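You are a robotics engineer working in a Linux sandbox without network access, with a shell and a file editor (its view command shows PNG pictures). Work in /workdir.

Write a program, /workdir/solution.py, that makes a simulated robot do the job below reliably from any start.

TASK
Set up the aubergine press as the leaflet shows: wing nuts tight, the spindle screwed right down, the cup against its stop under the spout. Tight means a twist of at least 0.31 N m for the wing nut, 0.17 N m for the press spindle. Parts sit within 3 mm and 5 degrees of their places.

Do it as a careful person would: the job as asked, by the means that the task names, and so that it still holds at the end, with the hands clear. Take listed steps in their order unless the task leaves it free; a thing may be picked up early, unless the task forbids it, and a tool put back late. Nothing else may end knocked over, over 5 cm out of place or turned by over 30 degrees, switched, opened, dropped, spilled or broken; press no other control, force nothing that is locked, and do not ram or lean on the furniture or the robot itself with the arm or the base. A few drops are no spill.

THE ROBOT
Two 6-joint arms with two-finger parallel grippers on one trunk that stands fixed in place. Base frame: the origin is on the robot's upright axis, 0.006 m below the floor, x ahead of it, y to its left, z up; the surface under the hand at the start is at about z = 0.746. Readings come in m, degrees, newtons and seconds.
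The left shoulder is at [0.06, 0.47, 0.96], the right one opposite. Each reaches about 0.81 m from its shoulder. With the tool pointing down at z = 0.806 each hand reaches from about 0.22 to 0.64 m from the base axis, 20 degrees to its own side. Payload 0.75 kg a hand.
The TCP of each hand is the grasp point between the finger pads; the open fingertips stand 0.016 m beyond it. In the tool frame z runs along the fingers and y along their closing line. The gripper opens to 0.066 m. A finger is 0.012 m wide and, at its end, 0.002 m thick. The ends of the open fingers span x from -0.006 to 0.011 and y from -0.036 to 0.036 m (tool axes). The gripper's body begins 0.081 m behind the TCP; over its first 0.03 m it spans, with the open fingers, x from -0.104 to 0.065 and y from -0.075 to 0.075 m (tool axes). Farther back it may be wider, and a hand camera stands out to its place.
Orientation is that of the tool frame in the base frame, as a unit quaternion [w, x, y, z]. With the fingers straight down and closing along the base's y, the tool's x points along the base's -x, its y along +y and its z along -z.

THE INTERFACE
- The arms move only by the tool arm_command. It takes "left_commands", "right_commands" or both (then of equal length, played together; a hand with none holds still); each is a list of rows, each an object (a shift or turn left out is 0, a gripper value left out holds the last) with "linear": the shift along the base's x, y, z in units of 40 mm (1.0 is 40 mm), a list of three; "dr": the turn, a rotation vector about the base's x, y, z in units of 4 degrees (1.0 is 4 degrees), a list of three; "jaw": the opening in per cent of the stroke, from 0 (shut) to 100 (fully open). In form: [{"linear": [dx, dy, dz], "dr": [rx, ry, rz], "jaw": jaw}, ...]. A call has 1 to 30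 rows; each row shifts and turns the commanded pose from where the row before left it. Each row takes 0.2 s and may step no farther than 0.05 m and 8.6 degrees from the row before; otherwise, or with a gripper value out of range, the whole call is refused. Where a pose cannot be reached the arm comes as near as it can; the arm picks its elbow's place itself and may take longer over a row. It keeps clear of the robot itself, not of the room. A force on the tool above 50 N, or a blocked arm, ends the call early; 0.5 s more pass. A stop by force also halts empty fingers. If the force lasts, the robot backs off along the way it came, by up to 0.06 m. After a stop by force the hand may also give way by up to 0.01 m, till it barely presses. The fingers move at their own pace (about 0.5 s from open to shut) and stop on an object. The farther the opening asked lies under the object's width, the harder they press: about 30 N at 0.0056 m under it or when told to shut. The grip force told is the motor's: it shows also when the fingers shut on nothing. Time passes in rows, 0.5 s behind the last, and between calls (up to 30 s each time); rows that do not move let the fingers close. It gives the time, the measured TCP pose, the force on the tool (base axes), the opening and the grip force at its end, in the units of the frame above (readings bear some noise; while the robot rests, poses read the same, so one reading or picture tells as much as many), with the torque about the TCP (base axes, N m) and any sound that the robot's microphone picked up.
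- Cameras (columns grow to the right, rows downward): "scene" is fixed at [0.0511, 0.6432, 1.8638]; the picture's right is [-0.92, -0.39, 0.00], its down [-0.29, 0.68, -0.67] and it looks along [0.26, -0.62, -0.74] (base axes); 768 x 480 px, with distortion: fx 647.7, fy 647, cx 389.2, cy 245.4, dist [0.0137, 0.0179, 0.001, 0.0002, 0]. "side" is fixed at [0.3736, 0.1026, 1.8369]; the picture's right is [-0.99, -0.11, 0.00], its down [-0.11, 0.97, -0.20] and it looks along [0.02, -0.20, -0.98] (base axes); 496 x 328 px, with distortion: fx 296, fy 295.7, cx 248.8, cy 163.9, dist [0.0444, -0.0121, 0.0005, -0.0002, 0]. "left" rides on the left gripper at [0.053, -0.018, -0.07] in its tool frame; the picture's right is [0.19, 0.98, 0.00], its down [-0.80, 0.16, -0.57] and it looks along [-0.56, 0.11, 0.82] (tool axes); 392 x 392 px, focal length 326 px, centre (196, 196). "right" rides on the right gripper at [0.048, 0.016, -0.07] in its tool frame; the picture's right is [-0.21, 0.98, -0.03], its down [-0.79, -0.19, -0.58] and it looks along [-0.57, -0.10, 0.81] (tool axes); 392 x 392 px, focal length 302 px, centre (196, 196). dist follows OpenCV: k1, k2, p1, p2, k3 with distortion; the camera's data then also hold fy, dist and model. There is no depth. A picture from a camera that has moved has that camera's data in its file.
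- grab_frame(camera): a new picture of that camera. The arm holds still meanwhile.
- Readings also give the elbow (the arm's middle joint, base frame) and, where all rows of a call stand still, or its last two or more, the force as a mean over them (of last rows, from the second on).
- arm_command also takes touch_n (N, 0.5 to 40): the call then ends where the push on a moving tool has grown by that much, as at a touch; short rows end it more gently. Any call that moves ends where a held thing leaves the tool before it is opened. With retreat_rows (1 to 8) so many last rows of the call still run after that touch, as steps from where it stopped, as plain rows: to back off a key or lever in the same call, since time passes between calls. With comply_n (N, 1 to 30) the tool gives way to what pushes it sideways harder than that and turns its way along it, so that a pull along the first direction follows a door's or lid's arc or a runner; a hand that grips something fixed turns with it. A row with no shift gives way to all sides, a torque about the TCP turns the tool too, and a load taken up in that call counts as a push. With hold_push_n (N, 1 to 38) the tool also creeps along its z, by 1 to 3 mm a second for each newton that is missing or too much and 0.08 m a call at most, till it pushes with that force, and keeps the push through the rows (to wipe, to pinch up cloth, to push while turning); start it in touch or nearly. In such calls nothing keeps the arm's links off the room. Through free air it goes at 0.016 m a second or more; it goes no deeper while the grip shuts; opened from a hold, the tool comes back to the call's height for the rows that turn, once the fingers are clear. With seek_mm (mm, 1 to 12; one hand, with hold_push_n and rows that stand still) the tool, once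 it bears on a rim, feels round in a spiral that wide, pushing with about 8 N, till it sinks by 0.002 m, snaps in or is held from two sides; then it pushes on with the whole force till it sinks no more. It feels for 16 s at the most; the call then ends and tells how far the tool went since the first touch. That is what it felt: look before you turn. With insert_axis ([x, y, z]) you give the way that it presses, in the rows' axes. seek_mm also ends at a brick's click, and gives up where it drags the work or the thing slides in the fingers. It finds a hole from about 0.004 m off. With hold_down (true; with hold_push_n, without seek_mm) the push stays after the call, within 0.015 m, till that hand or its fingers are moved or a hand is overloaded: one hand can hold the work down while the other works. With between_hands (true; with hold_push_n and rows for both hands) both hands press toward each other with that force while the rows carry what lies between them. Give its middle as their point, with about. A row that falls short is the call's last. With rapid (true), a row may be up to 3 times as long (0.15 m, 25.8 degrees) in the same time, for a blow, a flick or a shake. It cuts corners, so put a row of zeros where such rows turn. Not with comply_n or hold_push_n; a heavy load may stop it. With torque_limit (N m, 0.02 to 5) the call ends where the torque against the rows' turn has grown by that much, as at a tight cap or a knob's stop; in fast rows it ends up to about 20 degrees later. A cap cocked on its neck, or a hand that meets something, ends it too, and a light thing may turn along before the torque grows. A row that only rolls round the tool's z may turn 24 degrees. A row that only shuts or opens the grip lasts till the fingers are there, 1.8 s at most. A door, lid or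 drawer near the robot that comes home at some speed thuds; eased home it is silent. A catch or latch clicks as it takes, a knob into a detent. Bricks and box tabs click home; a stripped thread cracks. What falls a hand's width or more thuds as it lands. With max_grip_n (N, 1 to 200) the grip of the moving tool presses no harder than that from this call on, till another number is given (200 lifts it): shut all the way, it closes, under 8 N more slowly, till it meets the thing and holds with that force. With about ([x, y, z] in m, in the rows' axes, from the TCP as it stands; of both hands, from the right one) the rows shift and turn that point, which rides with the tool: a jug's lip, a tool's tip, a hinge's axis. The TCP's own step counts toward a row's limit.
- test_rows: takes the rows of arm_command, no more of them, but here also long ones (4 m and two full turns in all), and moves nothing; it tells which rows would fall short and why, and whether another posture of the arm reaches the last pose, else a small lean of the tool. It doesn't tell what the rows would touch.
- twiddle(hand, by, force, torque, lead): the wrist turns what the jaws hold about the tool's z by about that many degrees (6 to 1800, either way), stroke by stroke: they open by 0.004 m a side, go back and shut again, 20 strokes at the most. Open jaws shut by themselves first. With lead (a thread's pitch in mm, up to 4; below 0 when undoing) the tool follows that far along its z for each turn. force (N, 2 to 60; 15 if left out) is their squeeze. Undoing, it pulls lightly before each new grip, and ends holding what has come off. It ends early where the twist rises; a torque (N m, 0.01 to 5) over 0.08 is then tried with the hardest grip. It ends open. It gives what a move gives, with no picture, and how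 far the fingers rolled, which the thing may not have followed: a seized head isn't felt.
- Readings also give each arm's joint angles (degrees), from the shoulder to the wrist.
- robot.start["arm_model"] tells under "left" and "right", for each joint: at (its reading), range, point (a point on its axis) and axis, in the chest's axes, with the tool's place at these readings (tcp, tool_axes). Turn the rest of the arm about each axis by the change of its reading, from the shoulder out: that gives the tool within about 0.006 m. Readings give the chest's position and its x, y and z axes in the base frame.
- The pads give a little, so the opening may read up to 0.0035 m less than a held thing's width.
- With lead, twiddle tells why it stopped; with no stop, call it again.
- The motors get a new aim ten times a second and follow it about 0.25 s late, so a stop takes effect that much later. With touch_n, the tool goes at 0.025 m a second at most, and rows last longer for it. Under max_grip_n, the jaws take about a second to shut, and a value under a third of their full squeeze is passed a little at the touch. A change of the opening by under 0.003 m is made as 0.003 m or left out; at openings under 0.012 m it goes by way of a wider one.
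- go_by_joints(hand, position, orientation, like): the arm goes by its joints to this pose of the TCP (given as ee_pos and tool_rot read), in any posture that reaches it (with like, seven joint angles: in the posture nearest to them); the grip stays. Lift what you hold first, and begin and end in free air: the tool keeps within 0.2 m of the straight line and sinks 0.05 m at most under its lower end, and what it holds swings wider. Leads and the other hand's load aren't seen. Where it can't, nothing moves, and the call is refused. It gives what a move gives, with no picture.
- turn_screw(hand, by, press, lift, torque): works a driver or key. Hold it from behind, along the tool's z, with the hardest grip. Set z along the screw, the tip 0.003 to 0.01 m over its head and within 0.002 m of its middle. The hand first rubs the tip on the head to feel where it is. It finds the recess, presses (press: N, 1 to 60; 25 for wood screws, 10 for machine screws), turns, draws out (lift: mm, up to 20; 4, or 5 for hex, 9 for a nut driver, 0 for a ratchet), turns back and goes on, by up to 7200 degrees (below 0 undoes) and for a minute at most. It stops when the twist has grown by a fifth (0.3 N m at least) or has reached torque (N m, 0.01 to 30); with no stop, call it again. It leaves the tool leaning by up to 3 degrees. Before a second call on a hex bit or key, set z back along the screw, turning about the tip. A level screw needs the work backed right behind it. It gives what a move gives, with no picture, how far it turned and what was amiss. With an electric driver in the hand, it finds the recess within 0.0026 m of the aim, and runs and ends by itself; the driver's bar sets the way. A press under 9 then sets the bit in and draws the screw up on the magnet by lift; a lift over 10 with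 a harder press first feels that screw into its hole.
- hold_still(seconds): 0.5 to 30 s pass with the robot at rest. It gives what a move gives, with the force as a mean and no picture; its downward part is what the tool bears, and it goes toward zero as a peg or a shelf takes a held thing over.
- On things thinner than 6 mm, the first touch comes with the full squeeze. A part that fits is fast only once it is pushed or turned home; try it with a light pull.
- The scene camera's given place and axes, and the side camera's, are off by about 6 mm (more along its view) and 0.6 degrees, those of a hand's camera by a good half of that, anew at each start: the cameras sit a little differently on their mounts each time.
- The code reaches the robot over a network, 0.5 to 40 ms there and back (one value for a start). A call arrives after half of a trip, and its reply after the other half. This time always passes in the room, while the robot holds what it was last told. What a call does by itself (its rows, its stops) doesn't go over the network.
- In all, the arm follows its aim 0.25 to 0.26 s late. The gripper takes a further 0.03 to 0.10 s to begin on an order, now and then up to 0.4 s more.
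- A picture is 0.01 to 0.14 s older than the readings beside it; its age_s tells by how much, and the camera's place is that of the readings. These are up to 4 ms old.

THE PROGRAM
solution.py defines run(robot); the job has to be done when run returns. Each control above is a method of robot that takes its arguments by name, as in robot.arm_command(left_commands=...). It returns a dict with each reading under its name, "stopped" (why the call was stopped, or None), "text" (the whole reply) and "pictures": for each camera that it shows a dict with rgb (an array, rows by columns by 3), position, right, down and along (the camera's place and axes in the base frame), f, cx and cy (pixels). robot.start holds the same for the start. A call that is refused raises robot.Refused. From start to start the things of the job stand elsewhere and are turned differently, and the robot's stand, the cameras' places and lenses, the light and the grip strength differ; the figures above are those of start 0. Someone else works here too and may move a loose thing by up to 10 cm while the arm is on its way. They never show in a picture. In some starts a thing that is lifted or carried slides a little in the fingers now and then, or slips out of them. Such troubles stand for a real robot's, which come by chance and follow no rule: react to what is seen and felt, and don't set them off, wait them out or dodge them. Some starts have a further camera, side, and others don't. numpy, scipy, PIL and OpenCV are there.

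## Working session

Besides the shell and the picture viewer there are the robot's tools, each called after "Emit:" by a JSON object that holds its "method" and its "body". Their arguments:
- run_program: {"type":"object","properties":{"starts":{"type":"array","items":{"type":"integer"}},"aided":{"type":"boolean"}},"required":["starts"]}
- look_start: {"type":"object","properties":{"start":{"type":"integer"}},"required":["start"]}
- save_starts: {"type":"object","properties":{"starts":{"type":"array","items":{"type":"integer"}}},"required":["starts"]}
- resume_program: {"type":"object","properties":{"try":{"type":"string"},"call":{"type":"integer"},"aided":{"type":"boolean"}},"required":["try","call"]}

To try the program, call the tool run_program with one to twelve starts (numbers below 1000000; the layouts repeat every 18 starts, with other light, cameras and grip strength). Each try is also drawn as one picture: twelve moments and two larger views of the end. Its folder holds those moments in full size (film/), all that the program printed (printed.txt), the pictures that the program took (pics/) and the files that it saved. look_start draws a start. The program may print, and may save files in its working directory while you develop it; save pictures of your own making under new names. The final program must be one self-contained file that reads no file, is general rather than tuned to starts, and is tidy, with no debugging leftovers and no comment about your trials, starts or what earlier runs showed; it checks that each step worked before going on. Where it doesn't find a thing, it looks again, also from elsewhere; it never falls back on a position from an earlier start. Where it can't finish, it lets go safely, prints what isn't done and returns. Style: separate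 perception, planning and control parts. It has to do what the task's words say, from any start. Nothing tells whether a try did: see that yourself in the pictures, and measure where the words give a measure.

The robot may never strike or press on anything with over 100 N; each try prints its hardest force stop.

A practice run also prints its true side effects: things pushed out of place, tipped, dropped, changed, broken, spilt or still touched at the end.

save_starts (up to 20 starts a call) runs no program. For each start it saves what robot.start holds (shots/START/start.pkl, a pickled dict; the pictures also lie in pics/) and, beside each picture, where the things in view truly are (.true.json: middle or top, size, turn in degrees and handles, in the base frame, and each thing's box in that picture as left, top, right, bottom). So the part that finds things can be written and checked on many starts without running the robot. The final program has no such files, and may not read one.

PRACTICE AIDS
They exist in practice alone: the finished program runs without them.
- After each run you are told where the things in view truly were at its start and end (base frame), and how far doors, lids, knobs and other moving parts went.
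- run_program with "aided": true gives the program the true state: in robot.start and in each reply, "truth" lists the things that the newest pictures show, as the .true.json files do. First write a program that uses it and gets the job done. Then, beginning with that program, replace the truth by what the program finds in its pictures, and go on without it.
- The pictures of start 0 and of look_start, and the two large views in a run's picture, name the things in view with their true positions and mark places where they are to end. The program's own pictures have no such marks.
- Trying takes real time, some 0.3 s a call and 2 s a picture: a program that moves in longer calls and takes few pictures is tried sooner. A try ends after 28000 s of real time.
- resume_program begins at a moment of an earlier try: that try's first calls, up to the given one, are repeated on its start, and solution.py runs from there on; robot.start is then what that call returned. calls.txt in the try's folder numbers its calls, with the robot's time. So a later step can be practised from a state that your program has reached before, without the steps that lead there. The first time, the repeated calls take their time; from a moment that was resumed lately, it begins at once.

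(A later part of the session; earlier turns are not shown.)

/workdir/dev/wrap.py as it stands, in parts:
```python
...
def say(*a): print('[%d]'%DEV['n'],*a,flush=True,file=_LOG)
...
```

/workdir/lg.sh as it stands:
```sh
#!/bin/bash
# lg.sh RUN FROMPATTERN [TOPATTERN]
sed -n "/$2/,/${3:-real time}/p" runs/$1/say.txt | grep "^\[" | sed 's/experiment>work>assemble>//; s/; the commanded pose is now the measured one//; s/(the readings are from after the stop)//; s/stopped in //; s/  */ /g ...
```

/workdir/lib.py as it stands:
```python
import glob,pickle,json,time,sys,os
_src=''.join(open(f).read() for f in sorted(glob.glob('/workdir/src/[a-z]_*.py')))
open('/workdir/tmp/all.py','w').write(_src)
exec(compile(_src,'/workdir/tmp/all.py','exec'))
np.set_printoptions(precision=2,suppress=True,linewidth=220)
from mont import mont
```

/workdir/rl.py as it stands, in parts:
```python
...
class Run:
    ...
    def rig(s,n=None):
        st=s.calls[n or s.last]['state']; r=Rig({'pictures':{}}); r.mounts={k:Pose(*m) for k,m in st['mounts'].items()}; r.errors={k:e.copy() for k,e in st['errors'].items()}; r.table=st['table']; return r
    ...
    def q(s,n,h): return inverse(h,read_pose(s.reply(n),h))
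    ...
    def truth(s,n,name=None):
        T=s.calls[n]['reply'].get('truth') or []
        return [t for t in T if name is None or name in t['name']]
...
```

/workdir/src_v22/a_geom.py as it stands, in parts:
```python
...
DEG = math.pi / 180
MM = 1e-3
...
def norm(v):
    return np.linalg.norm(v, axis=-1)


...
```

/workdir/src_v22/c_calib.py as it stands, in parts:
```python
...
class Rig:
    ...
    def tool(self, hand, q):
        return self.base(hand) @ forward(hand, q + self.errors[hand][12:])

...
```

Emit:
{"method": "run_program", "body": {"starts": [18,21,22,24,26,28,34,35], "aided": true}}

```text
start 18: the program ran to its end; ended at 447 s after 251 calls; force stops 21, the hardest at 50 N; side effects: none; picture: runs/022_start18/film.png
truly, at the start (base frame, m): press basket middle [0.42, 0.106, 0.787], turned -104.0 degrees; wooden plunger middle [0.544, 0.041, 0.769], turned -104.0 degrees; spacer tube middle [0.493, -0.375, 0.858], turned -11.0 degrees; spacer tube middle [0.515, -0.437, 0.858], turned 5.0 degrees; crossbar middle [0.285, -0.41, 0.756], turned -109.0 degrees; drip cup middle [0.664, 0.166, 0.767], turned -133.0 degrees; wing nut middle [0.497, 0.164, 0.758], turned -104.0 degrees; wing nut middle [0.646, 0.079, 0.758], turned -132.0 degrees; press spindle middle [0.584, -0.49, 0.8], turned -133.0 degrees; peg block middle [0.542, -0.447, 0.774], turned -46.0 degrees
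truly, at the end (base frame, m): press basket middle [0.374, 0.08, 0.787], turned -100.0 degrees; wooden plunger middle [0.544, 0.041, 0.769], turned -104.0 degrees; spacer tube middle [0.493, -0.375, 0.858], turned -11.0 degrees; spacer tube middle [0.515, -0.437, 0.858], turned 5.0 degrees; crossbar middle [0.285, -0.41, 0.756], turned -109.0 degrees; drip cup middle [0.664, 0.166, 0.767], turned -133.0 degrees; wing nut middle [0.497, 0.164, 0.758], turned -104.0 degrees; wing nut middle [0.646, 0.079, 0.758], turned -132.0 degrees; press spindle middle [0.584, -0.49, 0.8], turned -133.0 degrees; peg block middle [0.542, -0.447, 0.774], turned -46.0 degrees
FAILED 251 Overloaded('the right arm was stopped: stopped in row 4 (right hand): the force on the tool passed its limit at 50 N (the readings are from after the stop); the commanded pose is now the measured one') work>assemble>assemble>bring>take>lift>slide>persist><lambda>>travel>follow>send

start 21: the program ran to its end; ended at 3079 s after 1942 calls; force stops 21, the hardest at 80 N; side effects: none; picture: runs/022_start21/film.png
truly, at the start (base frame, m): press basket middle [0.425, 0.125, 0.773], turned -99.0 degrees; wooden plunger middle [0.556, 0.109, 0.756], turned -90.0 degrees; spacer tube middle [0.541, -0.276, 0.844], turned 108.0 degrees; spacer tube middle [0.548, -0.353, 0.844], turned 123.0 degrees; crossbar middle [0.331, -0.251, 0.742], turned -83.0 degrees; drip cup middle [0.682, 0.293, 0.753], turned -100.0 degrees; wing nut middle [0.59, 0.233, 0.744], turned -103.0 degrees; wing nut middle [0.476, 0.308, 0.744], turned -123.0 degrees; press spindle middle [0.558, -0.405, 0.786], turned 75.0 degrees; peg block middle [0.557, -0.344, 0.76], turned -89.0 degrees
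truly, at the end (base frame, m): press basket middle [0.555, -0.08, 0.846], turned -120.0 degrees; wooden plunger middle [0.555, -0.08, 0.881], turned -149.0 degrees; spacer tube middle [0.543, -0.172, 0.828], turned 50.0 degrees; spacer tube middle [0.567, 0.009, 0.828], turned 25.0 degrees; crossbar middle [0.556, -0.081, 0.915], turned -97.0 degrees; drip cup middle [0.451, -0.067, 0.769], turned -137.0 degrees; wing nut middle [0.543, -0.171, 0.932], turned -56.0 degrees; wing nut middle [0.567, 0.009, 0.932], turned -123.0 degrees; press spindle middle [0.556, -0.081, 0.952], turned -57.0 degrees
DONE

start 22: the program ran to its end; ended at 3017 s after 1881 calls; force stops 15, the hardest at 50 N; side effects: none; picture: runs/022_start22/film.png
truly, at the start (base frame, m): press basket middle [0.452, 0.128, 0.782], turned -129.0 degrees; wooden plunger middle [0.673, 0.119, 0.765], turned -112.0 degrees; spacer tube middle [0.623, -0.338, 0.852], turned 167.0 degrees; spacer tube middle [0.606, -0.385, 0.852], turned 152.0 degrees; crossbar middle [0.416, -0.405, 0.751], turned -81.0 degrees; drip cup middle [0.72, 0.219, 0.762], turned -99.0 degrees; wing nut middle [0.48, 0.242, 0.753], turned -101.0 degrees; wing nut middle [0.574, 0.221, 0.753], turned -95.0 degrees; press spindle middle [0.605, -0.487, 0.795], turned -155.0 degrees
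truly, at the end (base frame, m): press basket middle [0.577, -0.103, 0.854], turned -173.0 degrees; wooden plunger middle [0.577, -0.103, 0.889], turned -160.0 degrees; spacer tube middle [0.563, -0.192, 0.836], turned -166.0 degrees; spacer tube middle [0.592, -0.013, 0.836], turned 72.0 degrees; crossbar middle [0.577, -0.102, 0.924], turned 81.0 degrees; drip cup middle [0.473, -0.086, 0.778], turned -103.0 degrees; wing nut middle [0.563, -0.192, 0.94], turned 96.0 degrees; wing nut middle [0.591, -0.013, 0.94], turned -124.0 degrees; press spindle middle [0.577, -0.102, 0.96], turned -108.0 degrees
DONE

start 24: the program ran to its end; ended at 2620 s after 1578 calls; force stops 0; side effects: none; picture: runs/022_start24/film.png
truly, at the start (base frame, m): press basket middle [0.398, 0.177, 0.777], turned -146.0 degrees; wooden plunger middle [0.671, 0.168, 0.76], turned -79.0 degrees; spacer tube middle [0.596, -0.232, 0.848], turned 1.0 degrees; spacer tube middle [0.639, -0.277, 0.848], turned -175.0 degrees; crossbar middle [0.428, -0.278, 0.746], turned -69.0 degrees; drip cup middle [0.582, 0.397, 0.757], turned -83.0 degrees; wing nut middle [0.556, 0.262, 0.748], turned -59.0 degrees; wing nut middle [0.456, 0.291, 0.748], turned -136.0 degrees; press spindle middle [0.641, -0.373, 0.79], turned 40.0 degrees
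truly, at the end (base frame, m): press basket middle [0.558, -0.012, 0.851], turned -65.0 degrees; wooden plunger middle [0.558, -0.011, 0.886], turned -119.0 degrees; spacer tube middle [0.558, 0.078, 0.832], turned 70.0 degrees; spacer tube middle [0.559, -0.104, 0.832], turned -154.0 degrees; crossbar middle [0.558, -0.013, 0.92], turned -90.0 degrees; drip cup middle [0.453, -0.014, 0.774], turned -153.0 degrees; wing nut middle [0.558, -0.105, 0.937], turned -169.0 degrees; wing nut middle [0.557, 0.078, 0.937], turned 102.0 degrees; press spindle middle [0.558, -0.013, 0.957], turned -133.0 degrees
DONE

start 26: the program ran to its end; ended at 3217 s after 1937 calls; force stops 6, the hardest at 50 N; side effects: none; picture: runs/022_start26/film.png
truly, at the start (base frame, m): press basket middle [0.461, 0.164, 0.779], turned -69.0 degrees; wooden plunger middle [0.628, 0.173, 0.763], turned -83.0 degrees; spacer tube middle [0.559, -0.321, 0.845], turned -63.0 degrees; spacer tube middle [0.624, -0.355, 0.845], turned -111.0 degrees; crossbar middle [0.336, -0.257, 0.75], turned -110.0 degrees; drip cup middle [0.671, 0.266, 0.76], turned -71.0 degrees; wing nut middle [0.476, 0.356, 0.752], turned -48.0 degrees; wing nut middle [0.495, 0.259, 0.752], turned -108.0 degrees; press spindle middle [0.646, -0.431, 0.791], turned 159.0 degrees
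truly, at the end (base frame, m): press basket middle [0.55, -0.068, 0.847], turned 163.0 degrees; wooden plunger middle [0.55, -0.069, 0.88], turned -58.0 degrees; spacer tube middle [0.558, 0.016, 0.83], turned 100.0 degrees; spacer tube middle [0.542, -0.154, 0.83], turned -25.0 degrees; crossbar middle [0.55, -0.069, 0.912], turned -95.0 degrees; drip cup middle [0.442, -0.066, 0.781], turned -71.0 degrees; wing nut middle [0.541, -0.153, 0.928], turned -163.0 degrees; wing nut middle [0.557, 0.016, 0.928], turned 112.0 degrees; press spindle middle [0.55, -0.069, 0.947], turned 123.0 degrees
FAILED 1937 Trouble('the cup is not to be found') work>assemble>assemble>bring>find

start 28: the program ran to its end; ended at 5487 s after 3936 calls; force stops 2, the hardest at 50 N; side effects: none; picture: runs/022_start28/film.png
truly, at the start (base frame, m): press basket middle [0.449, 0.197, 0.775], turned -118.0 degrees; wooden plunger middle [0.621, 0.241, 0.759], turned -88.0 degrees; spacer tube middle [0.552, -0.236, 0.841], turned 58.0 degrees; spacer tube middle [0.577, -0.255, 0.841], turned -81.0 degrees; crossbar middle [0.442, -0.301, 0.746], turned -97.0 degrees; drip cup middle [0.715, 0.271, 0.756], turned -59.0 degrees; wing nut middle [0.428, 0.324, 0.748], turned -102.0 degrees; wing nut middle [0.643, 0.345, 0.748], turned -124.0 degrees; press spindle middle [0.613, -0.332, 0.787], turned 8.0 degrees
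truly, at the end (base frame, m): press basket middle [0.577, -0.006, 0.843], turned -46.0 degrees; wooden plunger middle [0.577, -0.006, 0.876], turned -60.0 degrees; spacer tube middle [0.581, 0.08, 0.826], turned -168.0 degrees; spacer tube middle [0.576, -0.09, 0.826], turned -62.0 degrees; crossbar middle [0.578, -0.005, 0.908], turned -92.0 degrees; drip cup middle [0.479, -0.003, 0.771], turned -37.0 degrees; wing nut middle [0.575, -0.09, 0.924], turned 109.0 degrees; wing nut middle [0.581, 0.08, 0.924], turned 76.0 degrees; press spindle middle [0.578, -0.005, 0.943], turned 50.0 degrees
DONE

start 34: the program ran to its end; ended at 457 s after 247 calls; force stops 15, the hardest at 50 N; side effects: none; picture: runs/022_start34/film.png
truly, at the start (base frame, m): press basket middle [0.392, 0.101, 0.776], turned -83.0 degrees; wooden plunger middle [0.582, 0.154, 0.758], turned -115.0 degrees; spacer tube middle [0.604, -0.309, 0.847], turned -134.0 degrees; spacer tube middle [0.582, -0.368, 0.847], turned -78.0 degrees; crossbar middle [0.384, -0.299, 0.744], turned -87.0 degrees; drip cup middle [0.623, 0.323, 0.756], turned -94.0 degrees; wing nut middle [0.482, 0.313, 0.747], turned -44.0 degrees; wing nut middle [0.507, 0.187, 0.747], turned -103.0 degrees; press spindle middle [0.584, -0.442, 0.789], turned -26.0 degrees; peg block middle [0.6, -0.383, 0.763], turned -105.0 degrees
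truly, at the end (base frame, m): press basket middle [0.372, 0.038, 0.776], turned -86.0 degrees; wooden plunger middle [0.582, 0.154, 0.758], turned -115.0 degrees; spacer tube middle [0.604, -0.309, 0.847], turned -134.0 degrees; spacer tube middle [0.582, -0.368, 0.847], turned -78.0 degrees; crossbar middle [0.384, -0.299, 0.744], turned -87.0 degrees; drip cup middle [0.623, 0.323, 0.756], turned -94.0 degrees; wing nut middle [0.482, 0.313, 0.747], turned -44.0 degrees; wing nut middle [0.507, 0.187, 0.747], turned -103.0 degrees; press spindle middle [0.584, -0.442, 0.789], turned -26.0 degrees
FAILED 247 Halted('the right arm was stopped: stopped in row 6 (right hand): the arm was blocked; the commanded pose is now the measured one') work>assemble>assemble>bring>take>lift>slide>persist><lambda>>travel>follow>send

start 35: the program ran to its end; ended at 4932 s after 2898 calls; force stops 0; side effects: none; picture: runs/022_start35/film.png
truly, at the start (base frame, m): press basket middle [0.449, 0.156, 0.775], turned -91.0 degrees; wooden plunger middle [0.654, 0.204, 0.758], turned -123.0 degrees; spacer tube middle [0.649, -0.26, 0.844], turned 33.0 degrees; spacer tube middle [0.618, -0.314, 0.844], turned -44.0 degrees; crossbar middle [0.406, -0.289, 0.745], turned -91.0 degrees; drip cup middle [0.673, 0.309, 0.756], turned -138.0 degrees; wing nut middle [0.461, 0.323, 0.747], turned -54.0 degrees; wing nut middle [0.568, 0.285, 0.747], turned -88.0 degrees; press spindle middle [0.563, -0.339, 0.788], turned -67.0 degrees
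truly, at the end (base frame, m): press basket middle [0.568, -0.016, 0.846], turned -11.0 degrees; wooden plunger middle [0.568, -0.016, 0.881], turned -105.0 degrees; spacer tube middle [0.567, -0.106, 0.828], turned 47.0 degrees; spacer tube middle [0.57, 0.072, 0.828], turned 50.0 degrees; crossbar middle [0.568, -0.017, 0.914], turned -91.0 degrees; drip cup middle [0.201, -0.149, 0.762], turned 44.0 degrees; wing nut middle [0.566, -0.105, 0.93], turned 79.0 degrees; wing nut middle [0.569, 0.072, 0.93], turned -153.0 degrees; press spindle middle [0.568, -0.017, 0.95], turned 71.0 degrees
FAILED 2898 Trouble('the cup could not be brought to its place') work>assemble
```

```bash
cd /workdir && cat > ov.sh <<'E'
#!/bin/bash
# overview of runs
for d in runs/$1*; do echo "#### $d"; grep "=====\|MISHAP\|STOPPED\|SOUND\|REACH\|blocked at\|REFUSED" $d/say.txt | sed 's/experiment>work>assemble>//; s/; the commanded pose is now the measured one//; s/(the readings are from after the stop)//; s/stopped in row [0-9]* //; s/the force on the tool passed its limit at//; s/>persist><lambda>//; s/>travel>follow//; s/===== //; s/ clock//; s/  */ /g' | awk '{k=$0; sub(/^\[[0-9]+\] /,"",k); if(k==p){n++}else{if(p!="")printf("%s%s | ",f,(n>1?" x" n:"")); p=k; f=$0; n=1}} END{print f}' | cut -c1-${2:-1500}; done
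E
chmod +x ov.sh; ./ov.sh 022 1300
```

```text
#### runs/022_start18
[59] basket 113 | [79] STOPPED (right hand): the arm was blocked bring>take>lift>slide | [80] MISHAP the right arm was stopped: (right hand): the arm was blocked | [82] STOPPED (right hand): 50 N make_safe>put_back>insert>move x3 | [111] STOPPED (right hand): 50 N bring>take>lift>slide | [113] STOPPED (right hand): the arm was blocked bring>take>lift>slide | [114] MISHAP the right arm was stopped: (right hand): the arm was blocked | [116] STOPPED (right hand): 50 N make_safe>put_back>insert>move x3 | [148] STOPPED (right hand): 50 N bring>take>lift>slide x2 | [152] STOPPED (right hand): the arm was blocked bring>take>lift>slide | [153] MISHAP the right arm was stopped: (right hand): the arm was blocked | [155] STOPPED (right hand): 50 N make_safe>put_back>insert>move x3 | [197] STOPPED (right hand): the arm was blocked bring>take>lift>slide | [198] MISHAP the right arm was stopped: (right hand): the arm was blocked | [200] STOPPED (right hand): 50 N make_safe>put_back>insert>move x3 | [229] STOPPED (right hand): 50 N bring>take>lift>slide x3 | [234] MISHAP the right arm was stopped: (right hand): 50 N  | [236] STOPPED (right hand): 50 N experiment>clear_hands>make_safe>put_back>insert>move
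#### runs/022_start21
[59] basket 115 | [76] STOPPED (right hand): 50 N bring>take>lift>slide x3 | [81] MISHAP the right arm was stopped: (right hand): 50 N  | [83] STOPPED (right hand): 50 N make_safe>put_back>insert>move x3 | [127] STOPPED (right hand): the arm was blocked bring>take>lift>slide | [128] MISHAP the right arm was stopped: (right hand): the arm was blocked | [130] STOPPED (right hand): 50 N make_safe>put_back>insert>move x3 | [211] STOPPED (right hand): the arm was blocked bring>take>lift>slide | [212] MISHAP the right arm was stopped: (right hand): the arm was blocked | [214] STOPPED (right hand): 50 N make_safe>put_back>insert>move x3 | [296] plunger 581 | [353] first tube 684 | [410] second tube 798 | [470] crossbar 902 | [534] first nut 1004 | [901] STOPPED (left hand): 60 N tighten>screw_nut>sweep>nudge | [903] STOPPED (left hand): 53 N tighten>screw_nut>sweep>nudge | [905] STOPPED (left hand): 63 N tighten>screw_nut>sweep>nudge | [933] STOPPED (left hand): 80 N tighten>screw_nut>sweep>nudge | [975] STOPPED (left hand): 67 N tighten>screw_nut>sweep>nudge | [1012] second nut 1589 | [1382] STOPPED (right hand): 50 N tighten>screw_nut>press_home>press x4 | [1460] spindle 2159 | [1888] cup 2972
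#### runs/022_start22
[58] basket 108 | [86] STOPPED (left hand): the arm was blocked bring>take>lift>slide | [87] MISHAP the left arm was stopped: (left hand): the arm was blocked | [89] STOPPED (left hand): 50 N make_safe>put_back>insert>move x3 | [118] STOPPED (left hand): 50 N bring>take>lift>slide x3 | [123] MISHAP the left arm was stopped: (left hand): 50 N  | [125] STOPPED (left hand): 50 N make_safe>put_back>insert>move x3 | [165] STOPPED (left hand): the arm was blocked bring>take>lift>slide | [166] MISHAP the left arm was stopped: (left hand): the arm was blocked | [168] STOPPED (left hand): 50 N make_safe>put_back>insert>move x3 | [194] STOPPED (left hand): the arm was blocked bring>take>lift>slide | [195] MISHAP the left arm was stopped: (left hand): the arm was blocked | [197] STOPPED (left hand): 50 N make_safe>put_back>insert>move x3 | [311] plunger 546 | [456] first tube 795 | [508] second tube 899 | [560] crossbar 993 | [612] first nut 1082 | [910] second nut 1484 | [1449] spindle 2182 | [1798] cup 2859 | [1816] STOPPED (left hand): the held thing left the tool bring>insert>move | [1817] MISHAP the left arm was stopped: (left hand): the held thing left the tool
#### runs/022_start24
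[59] basket 115 | [104] plunger 232 | [151] first tube 314 | [239] second tube 488 | [290] crossbar 581 | [346] first nut 677 | [690] second nut 1112 | [1079] spindle 1645 | [1523] cup 2513
#### runs/022_start26
[59] basket 114 | [149] plunger 314 | [211] first tube 419 | [309] second tube 611 | [360] crossbar 710 | [407] first nut 796 | [735] STOPPED (left hand): the arm was blocked tighten>screw_nut>press_home>press | [761] second nut 1234 | [1126] spindle 1717 | [1550] cup 2487 | [1628] STOPPED (left hand): 50 N bring>insert>move x3 | [1633] MISHAP the left arm was stopped: (left hand): 50 N  | [1635] STOPPED (left hand): 50 N make_safe>put_back>insert>move x3 | [1734] MISHAP the cup is not to be found
#### runs/022_start28
[58] basket 114 | [72] STOPPED (left hand): the held thing left the tool bring>take>lift>slide | [73] MISHAP the left arm was stopped: (left hand): the held thing left the tool | [135] plunger 302 | [298] first tube 572 | [391] second tube 750 | [444] crossbar 851 | [497] first nut 941 | [814] second nut 1344 | [1261] STOPPED (right hand): 50 N tighten>screw_nut>press_home>press x2 | [1505] MISHAP the second nut does not get tight x4 | [3474] spindle 4494 | [3885] cup 5387
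#### runs/022_start34
[59] basket 115 | [73] STOPPED (right hand): the arm was blocked bring>take>lift>slide | [74] MISHAP the right arm was stopped: (right hand): the arm was blocked | [76] STOPPED (right hand): 50 N make_safe>put_back>insert>move x3 | [103] STOPPED (right hand): the arm was blocked bring>take>lift>slide | [104] MISHAP the right arm was stopped: (right hand): the arm was blocked | [106] STOPPED (right hand): 50 N make_safe>put_back>insert>move x3 | [147] STOPPED (right hand): the arm was blocked bring>take>lift>slide | [148] MISHAP the right arm was stopped: (right hand): the arm was blocked | [150] STOPPED (right hand): 50 N make_safe>put_back>insert>move x3 | [177] STOPPED (right hand): the arm was blocked bring>take>lift>slide | [178] MISHAP the right arm was stopped: (right hand): the arm was blocked | [180] STOPPED (right hand): 50 N make_safe>put_back>insert>move x3 | [227] STOPPED (right hand): the arm was blocked bring>take>lift>slide | [228] MISHAP the right arm was stopped: (right hand): the arm was blocked | [230] STOPPED (right hand): 50 N experiment>clear_hands>make_safe>put_back>insert>move
#### runs/022_start35
[59] basket 111 | [110] plunger 239 | [165] first tube 331 | [260] second tube 514 | [307] crossbar 604 | [362] first nut 695 | [827] second nut 1269 | [1477] spindle 2083 | [1863] cup 2828 | [1973] MISHAP the cup does not go into its seat
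```

```bash
cd /workdir; cat > tmp/cl.py <<'E'
from rl import *
R=Run(sys.argv[1]); h=sys.argv[2]; kind=sys.argv[5] if len(sys.argv)>5 else None
np.set_printoptions(precision=1,suppress=True,linewidth=250)
for n in range(int(sys.argv[3]),int(sys.argv[4])+1):
    c=R.calls[n]; r=c['reply']
    if c['name']=='grab_frame' or not(h+'_commands' in c['args'] or c['args'].get('hand')==h): continue
    st=c['state']['arms'][h]; q=R.q(n,h); tool=R.rig(n).tool(h,q)
    T=[t for t in R.truth(n) if kind and kind in t['name']]; t=min(T,key=lambda t:norm(np.array(t['centre'])-tool.p)) if T else None
    w=[x for x in c['where'].split('>') if x not in('persist','<lambda>','travel','follow')]
    print(n,'>'.join(w[-2:]),tool.p/MM,'q',np.round(q/DEG)[1:5],'a-q',((st['aim']-q)/DEG)[:5],'L%.0f'%st['load'],'F',np.round(r[h+'_force']),'o%.1f'%(r[h+'_opening']/MM),t and '%s y%.0f t%s'%(t['centre'],t['yaw'],t['tilt']),(r['stopped'] or '')[28:50])
E
./py tmp/cl.py 022_start34 right 68 82 basket; ./py tmp/cl.py 022_start22 left 82 89 basket; grep "LEG basket\|load" runs/022_start{18,22,34,24,26,28,35}/say.txt | grep -A1 "LEG basket" | cut -c1-120 | grep -v "^--" | head -40
```

```text
69 <lambda> [405.   54.8 816.9] q [ 54.  55. -29.  58.] a-q [ 0.2 -0.2 -0.2 -0.6  0.1] L0 F [3. 7. 5.] o23.8 [0.392, 0.101, 0.776] y-83 t0 
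70 settle>nudge [404.9  55.7 814.9] q [ 54.  55. -29.  57.] a-q [-0.  -0.5 -0.3 -0.1 -0.1] L0 F [ -4. -10.   4.] o23.8 [0.392, 0.101, 0.776] y-83 t0 
71 grasp>jaws [404.7  56.1 815. ] q [ 54.  55. -29.  57.] a-q [-0.  -0.4 -0.4 -0.1  0.1] L0 F [-0. -2.  4.] o3.1 [0.393, 0.101, 0.776] y-84 t0 
72 <lambda> [400.4  50.  817.9] q [ 54.  54. -27.  61.] a-q [ 0.  -5.7 -1.2 -0.3  0.3] L0 F [  4.   9. -20.] o3.1 [0.388, 0.093, 0.778] y-84 t2 
73 <lambda> [402.8  49.8 821.2] q [ 54.  53. -28.  61.] a-q [ 0.  -8.5 -1.1 -0.6 -0.4] L7 F [ 3.  7. -1.] o3.1 [0.39, 0.093, 0.78] y-84 t3 ): the arm was blocked
74 >relax [403.1  49.7 821.3] q [ 54.  53. -28.  61.] a-q [-0.   0.  -0.1  0.2  0. ] L7 F [  0.   2. -11.] o3.1 [0.391, 0.092, 0.78] y-83 t3 
75 make_safe>jaws [403.2  50.  821.5] q [ 54.  53. -28.  61.] a-q [-0.  -3.6 -0.7 -0.3 -0.1] L7 F [  7.  14. -11.] o3.1 [0.391, 0.092, 0.78] y-83 t3 
76 <lambda> [401.8  46.8 816.2] q [ 54.  55. -28.  61.] a-q [ -0.1 -11.8   4.7  -0.5  -2.5] L7 F [-3. -8. -1.] o3.1 [0.39, 0.091, 0.777] y-84 t1 ): the force on the to
77 >relax [402.   48.  817.4] q [ 54.  54. -28.  61.] a-q [-0.   0.1  0.1 -0.   0.2] L7 F [12. 24. -9.] o3.1 [0.39, 0.091, 0.777] y-84 t2 
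78 <lambda> [401.6  45.9 815.5] q [ 54.  56. -29.  60.] a-q [ -0.1 -11.3   3.6  -0.   -1.5] L7 F [ -6. -12.  -2.] o3.1 [0.39, 0.09, 0.776] y-84 t0 ): the force on the to
79 >relax [401.4  46.3 815.8] q [ 54.  56. -29.  60.] a-q [-0.  -0.   0.1 -0.  -0. ] L7 F [ 7. 17. -9.] o3.1 [0.39, 0.09, 0.777] y-84 t1 
80 <lambda> [400.5  44.3 815.4] q [ 53.  57. -28.  59.] a-q [ -0.  -10.8   2.6   0.1  -1.1] L7 F [-10. -20.  -3.] o3.1 [0.389, 0.089, 0.776] y-84 t0 ): the force on the to
81 >relax [400.4  45.1 816.6] q [ 53.  56. -28.  60.] a-q [-0.  -0.1  0.4 -0.1 -0.3] L7 F [ 6. 12. -9.] o3.1 [0.389, 0.088, 0.777] y-84 t1 
82 lower>nudge [401.   46.1 817.7] q [ 53.  57. -29.  59.] a-q [ 0.  -1.  -0.9 -0.3 -0.1] L7 F [ -8. -16.  -0.] o3.1 [0.389, 0.089, 0.777] y-83 t2 
83 <lambda> [566.6 186.6 821.3] q [48. 60.  0. 62.] a-q [-0.1 -0.3 -0.2  0.1  0.1] L0 F [ 2. -2.  5.] o23.8 [0.549, 0.141, 0.782] y-129 t0 
84 grasp>jaws [566.3 186.7 819.9] q [48. 60.  1. 62.] a-q [-0.1 -0.5 -0.1 -0.1 -0. ] L0 F [-10.   6.   4.] o3.1 [0.549, 0.141, 0.782] y-129 t0 
85 <lambda> [560.8 191.  828. ] q [48. 59.  0. 67.] a-q [-0.  -5.4 -1.1  0.3  0.2] L0 F [  9.  -6. -20.] o3.1 [0.542, 0.147, 0.788] y-129 t3 
86 <lambda> [562.4 189.4 830.8] q [48. 58.  1. 67.] a-q [-0.  -7.9 -1.   0.4 -0.3] L7 F [-3.  2. -4.] o3.1 [0.544, 0.146, 0.791] y-129 t3 : the arm was blocked;
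87 >relax [562.5 190.1 831.4] q [48. 58.  0. 67.] a-q [ 0.   0.   0.1  0.1 -0.3] L7 F [ -8.   4. -11.] o3.1 [0.543, 0.147, 0.791] y-130 t3 
88 make_safe>jaws [562.8 189.9 832.2] q [48. 58.  0. 68.] a-q [ 0.  -3.4 -0.3  0.1 -0.6] L7 F [ -8.   4. -12.] o3.1 [0.544, 0.146, 0.792] y-130 t3 
89 <lambda> [556.  194.5 821.8] q [48. 60.  0. 67.] a-q [ -0.2 -10.6   2.9   0.5  -2.2] L7 F [-14.   8.  -3.] o3.1 [0.538, 0.15, 0.783] y-129 t1 : the force on the too
runs/022_start18/say.txt:[59] LEG basket right 0.75  lean 38 cant 0 ((0, 47.4, 72), 0)
runs/022_start18/say.txt:[96] LEG basket right 1.00  lean 38 cant 0 ((0, 47.4, 72), 0)
runs/022_start18/say.txt:[130] LEG basket right 1.09  lean 30 cant 0 ((0, 47.4, 72), 0)
runs/022_start18/say.txt:[168] LEG basket right 1.43  lean 38 cant 0 ((0, 47.4, 72), 0)
runs/022_start18/say.txt:[181] LEG basket right 0.30  lean 30 cant 0 ((0, 47.4, 72), 0)
runs/022_start18/say.txt:[214] LEG basket right 0.57  lean 30 cant 0 ((0, 47.4, 72), 0)
runs/022_start18/say.txt:    raise (Overloaded if "force" in reason else Halted)(f"the {self.hand} arm was stopped: {rea
runs/022_start22/say.txt:[58] LEG basket left 0.00 relay lean 10 cant 0 ((0, 47.4, 72), 0)
runs/022_start22/say.txt:[72] LEG basket left 0.00 relay lean 10 cant 0 ((0, 47.4, 72), 0)
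runs/022_start22/say.txt:[102] LEG basket left 0.39 relay lean 10 cant 0 ((0, 47.4, 72), 0)
runs/022_start22/say.txt:[139] LEG basket left 0.82 relay lean 10 cant 0 ((0, 47.4, 72), 0)
runs/022_start22/say.txt:[150] LEG basket left 0.00 relay lean 10 cant 0 ((0, 47.4, 72), 0)
runs/022_start22/say.txt:[181] LEG basket left 0.35 relay lean 10 cant 0 ((0, 47.4, 72), 0)
runs/022_start22/say.txt:[210] LEG basket left 0.75 relay lean 10 cant 0 ((0, 47.4, 72), 0)
runs/022_start22/say.txt:[221] LEG basket left 0.00 relay lean 10 cant 0 ((0, 47.4, 72), 0)
runs/022_start22/say.txt:[235] load 4.9 [0.5, 0.184, 0.813] yaw -125.0 tilt 3 z [0.771, 0.856]
runs/022_start22/say.txt:[260] LEG basket right 0.30  lean 30 cant 0 ((0, 47.4, 72), 0)
runs/022_start22/say.txt:[276] load 4.3 [0.308, 0.035, 0.816] yaw -144.0 tilt 2 z [0.774, 0.859]
runs/022_start34/say.txt:[59] LEG basket right 0.52  lean 30 cant 0 ((0, -47.4, 72), 0)
runs/022_start34/say.txt:[89] LEG basket right 0.73  lean 30 cant 0 ((0, -47.4, 72), 0)
runs/022_start34/say.txt:[119] LEG basket right 0.90  lean 30 cant 0 ((0, -47.4, 72), 0)
runs/022_start34/say.txt:[131] LEG basket right 0.35  lean 30 cant 0 ((0, -47.4, 72), 0)
runs/022_start34/say.txt:[164] LEG basket right 0.63  lean 30 cant 0 ((0, -47.4, 72), 0)
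runs/022_start34/say.txt:[194] LEG basket right 0.96  lean 30 cant 0 ((0, -47.4, 72), 0)
runs/022_start34/say.txt:[208] LEG basket right 0.29  lean 30 cant 0 ((0, -47.4, 72), 0)
runs/022_start34/say.txt:    raise (Overloaded if "force" in reason else Halted)(f"the {self.hand} arm was stopped: {rea
runs/022_start24/say.txt:[59] LEG basket left 1.67  lean 45 cant 0 ((0, 47.4, 72), 0)
runs/022_start24/say.txt:[73] load 3.2 [0.4, 0.178, 0.81] yaw -146.0 tilt 2 z [0.767, 0.853]
runs/022_start26/say.txt:[59] LEG basket left 0.00 relay lean 10 cant 0 ((0, -47.4, 72), 0)
runs/022_start26/say.txt:[73] load 1.7 [0.46, 0.163, 0.808] yaw -71.0 tilt 0 z [0.77, 0.847]
runs/022_start26/say.txt:[97] LEG basket right 0.30  lean 30 cant 0 ((0, -47.4, 72), 0)
runs/022_start26/say.txt:[115] load 2.1 [0.308, 0.041, 0.815] yaw -104.0 tilt 1 z [0.777, 0.854]
runs/022_start28/say.txt:[58] LEG basket left 2.32  lean 45 cant 0 ((0, 47.4, 72), 0)
runs/022_start28/say.txt:[87] LEG basket left 2.31  lean 45 cant 0 ((0, 47.4, 72), 0)
runs/022_start28/say.txt:[101] load 3.0 [0.454, 0.197, 0.809] yaw -120.0 tilt 1 z [0.771, 0.848]
runs/022_start35/say.txt:[59] LEG basket left 2.28  lean 45 cant 0 ((0, 47.4, 72), 0)
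runs/022_start35/say.txt:[74] load 2.5 [0.45, 0.157, 0.808] yaw -92.0 tilt 1 z [0.767, 0.848]
```

```bash
cd /workdir && ./lg.sh 022_start21 "= first nut" "= second nut" | grep -v "fit#" > tmp/o.txt; grep "STANCE\|CHECK" tmp/o.txt | cut -c1-140; awk -F'[][]' '$2>=886 && $2<=1004' tmp/o.txt | cut -c1-130 | sed 's/the force on the tool passed its limit at//; s/tighten>screw_nut>//'; ./py tmp/cl.py 022_start21 left 930 934 nut
```

```text
[587] CHECK first nut [0.19 0.24 0.11] tilt 0.4 [0.567, 0.009, 0.94] yaw 104.0 tilt 0 z [0.929, 0.952]
[587] STANCE left [ 51. -42.18] -42
[1012] CHECK first nut [-0.03 -0.06 -8.38] tilt 0.3 [0.567, 0.009, 0.932] yaw -124.0 tilt 0 z [0.92, 0.943]
[886] sweep 49 drag 3.1 [ 8.42 18.26] yaw -116.0 10
[887] sweep 10 drag 1.4 [15.08 16.01] yaw -116.0 20
[891] STROKE False 144 [566.93 10.83 921.14] 64 [0.567, 0.009, 0.932] yaw -116.0 tilt 0 z [0.92, 0.943]
[895] sweep 126 drag 1.0 [16.86 12.83] yaw -116.0 9
[896] sweep 123 drag 1.0 [13.43 9.15] yaw -116.0 17
[897] sweep 116 drag 2.3 [ 9.03 13.6 ] yaw -116.0 5
[898] sweep 107 drag 3.3 [ 8.15 13.65] yaw -116.0 20
[899] sweep 98 drag 4.2 [ 7.3 13.69] yaw -116.0 26
[900] sweep 75 drag 5.0 [ 6.62 15. ] yaw -116.0 25
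[901] STOPPED row 2 (left hand):  60 N sweep>nudge
[902] sweep 80 drag 4.8 [ 6.38 15.01] yaw -116.0 9
[903] STOPPED row 2 (left hand):  53 N sweep>nudge
[904] sweep 78 drag 6.6 [ 6.42 14.94] yaw -116.0 1
[905] STOPPED row 2 (left hand):  63 N sweep>nudge
[906] sweep 77 drag 8.0 [ 6.49 14.97] yaw -116.0 3
[910] STROKE True 144 [566.82 10.58 921.18] 64 [0.567, 0.009, 0.932] yaw -116.0 tilt 0 z [0.92, 0.943]
[914] sweep 126 drag 1.0 [17.59 15.31] yaw -116.0 6
[915] sweep 120 drag 1.1 [10.09 14.79] yaw -116.0 8
[916] sweep 101 drag 2.2 [ 8.64 19.03] yaw -116.0 7
[917] sweep 63 drag 2.2 [ 7.37 17.35] yaw -116.0 8
[918] sweep 20 drag 1.0 [12.51 17.25] yaw -116.0 23
[922] STROKE False 144 [567.21 10.83 921.07] 64 [0.567, 0.009, 0.932] yaw -116.0 tilt 0 z [0.92, 0.943]
[926] sweep 124 drag 1.0 [15.95 14.69] yaw -116.0 5
[927] sweep 129 drag 1.0 [9.63 8.43] yaw -116.0 16
[928] sweep 131 drag 2.9 [10.03 8.53] yaw -116.0 7
[929] sweep 118 drag 4.5 [11.42 16.3 ] yaw -116.0 5
[930] sweep 110 drag 5.1 [10.27 16.75] yaw -117.0 27
[931] sweep 95 drag 6.0 [ 7.95 17.14] yaw -117.0 16
[932] sweep 77 drag 6.3 [ 7.51 16.61] yaw -117.0 33
[933] STOPPED row 2 (left hand):  80 N sweep>nudge
[934] sweep 60 drag 6.5 [ 6.44 16.58] yaw -119.0 5
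[935] sweep -18 drag 6.7 [15.17 15.84] yaw -119.0 21
[939] STROKE False 142 [567.06 10.6 921.01] 62 [0.567, 0.009, 0.932] yaw -119.0 tilt 0 z [0.92, 0.943]
[943] sweep 123 drag 1.0 [16.7 13.52] yaw -119.0 9
[944] sweep 127 drag 1.0 [9.62 8.66] yaw -119.0 14
[945] sweep 117 drag 2.8 [11.68 17.21] yaw -119.0 11
[946] sweep 98 drag 3.6 [ 9.33 20.36] yaw -119.0 8
[947] sweep 57 drag 3.6 [ 7.32 16.67] yaw -119.0 11
[948] sweep 13 drag 2.0 [14.39 16.46] yaw -119.0 20
[952] STROKE False 142 [567.38 10.56 921.26] 61 [0.567, 0.009, 0.932] yaw -119.0 tilt 0 z [0.92, 0.943]
[956] sweep 124 drag 1.0 [17.2 10.64] yaw -119.0 17
[957] sweep 126 drag 1.1 [10.16 7.81] yaw -119.0 15
[958] sweep 128 drag 2.8 [10.41 9.65] yaw -120.0 6
[959] sweep 115 drag 4.5 [11.28 16.75] yaw -119.0 8
[960] sweep 96 drag 5.0 [ 8.41 17.44] yaw -119.0 16
[961] sweep 76 drag 5.1 [ 7.85 17.54] yaw -121.0 25
[962] sweep 20 drag 5.0 [10.25 15.81] yaw -121.0 13
[966] STROKE False 139 [567.3 10.3 921.01] 59 [0.567, 0.009, 0.932] yaw -121.0 tilt 0 z [0.92, 0.943]
[970] sweep 120 drag 1.0 [17.05 11.67] yaw -121.0 13
[971] sweep 125 drag 1.0 [10.29 6.77] yaw -121.0 21
[972] sweep 113 drag 2.9 [11.29 17.24] yaw -121.0 7
[973] sweep 86 drag 3.5 [ 7.32 16.4 ] yaw -121.0 17
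[974] sweep 68 drag 3.0 [ 7.52 15.56] yaw -122.0 38
[975] STOPPED row 2 (left hand):  67 N sweep>nudge
[976] sweep 20 drag 3.1 [ 8.9 18.44] yaw -122.0 2
[980] STROKE False 139 [567.03 10.59 920.93] 59 [0.567, 0.009, 0.932] yaw -122.0 tilt 0 z [0.92, 0.943]
[984] sweep 120 drag 1.0 [16.81 11.91] yaw -122.0 13
[985] sweep 119 drag 1.2 [11.52 9.52] yaw -122.0 16
[986] sweep 120 drag 2.6 [10.51 8.85] yaw -122.0 7
[987] sweep 120 drag 4.2 [10.44 8.88] yaw -122.0 11
[991] STROKE True 140 [567.06 10.55 921.12] 59 [0.567, 0.009, 0.932] yaw -122.0 tilt 0 z [0.92, 0.943]
[995] sweep 118 drag 1.0 [17.12 12.62] yaw -122.0 7
[996] sweep 124 drag 1.0 [10.11 6.42] yaw -122.0 20
[997] sweep 123 drag 2.9 [9.91 8.19] yaw -122.0 9
[998] sweep 123 drag 4.4 [9.91 8.39] yaw -122.0 9
[999] press 9 N: 115 r 20.4 z 11.4 yaw -122.0 [11. 0. -6.] [-0.29 -0.35 -0.42 -0.45 -0.18 0.31]
[1000] press 15 N: 115 r 17.8 z 13.9 yaw -123.0 [20. -1. -2.] [-0.46 -0.01 -0.95 0.25 -0.81 -0.41]
[1001] press 21 N: 115 r 16.5 z 14.6 yaw -123.0 [27. 1. -2.] [-0.68 -0.09 -1.08 0.24 -1.38 -0.23]
[1002] press 26 N: 113 r 16.0 z 15.6 yaw -123.0 [44. -1. -6.] [-0.82 -0.16 -1.07 0.29 -1.91 -0.55]
[1003] press 30 N: 111 r 14.9 z 16.0 yaw -123.0 [35. 2. -0.] [-0.8 -0.2 -1.42 -0.39 -1.83 0.59]
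[1004] press 30 N: 111 r 14.8 z 16.1 yaw -124.0 [48. 1. -3.] [-0.62 -0.07 -1.59 0.6 -1.77 -0.62]
930 sweep>nudge [562.4  27.7 949.4] q [37. 73. -7. 17.] a-q [-0.6  0.  -0.7 -0.2 -1.1] L0 F [-20.  16.   6.] o0.0 [0.567, 0.009, 0.932] y-117 t0 
931 sweep>nudge [563.3  24.6 949.6] q [37. 73. -8. 15.] a-q [-0.5 -0.  -0.6  0.6 -1.1] L0 F [-11.   8.   7.] o0.0 [0.567, 0.009, 0.932] y-117 t0 
932 sweep>nudge [564.4  22.8 948.9] q [38. 73. -8. 14.] a-q [-0.   0.2 -0.7  0.1 -2. ] L0 F [-23.  20.  14.] o0.0 [0.567, 0.009, 0.932] y-117 t0 
933 sweep>nudge [564.2  20.6 947.9] q [38. 73. -6. 12.] a-q [ 0.6  0.7 -1.1 -1.7 -2.8] L0 F [-2.  3. -2.] o0.0 [0.567, 0.009, 0.932] y-119 t0 : the force on the too
934 nudge>relax [564.3  20.7 948.6] q [38. 73. -7. 12.] a-q [-0.   0.   0.1  0.6 -0.2] L0 F [ 4. -3. -1.] o0.0 [0.567, 0.009, 0.932] y-119 t0 
```

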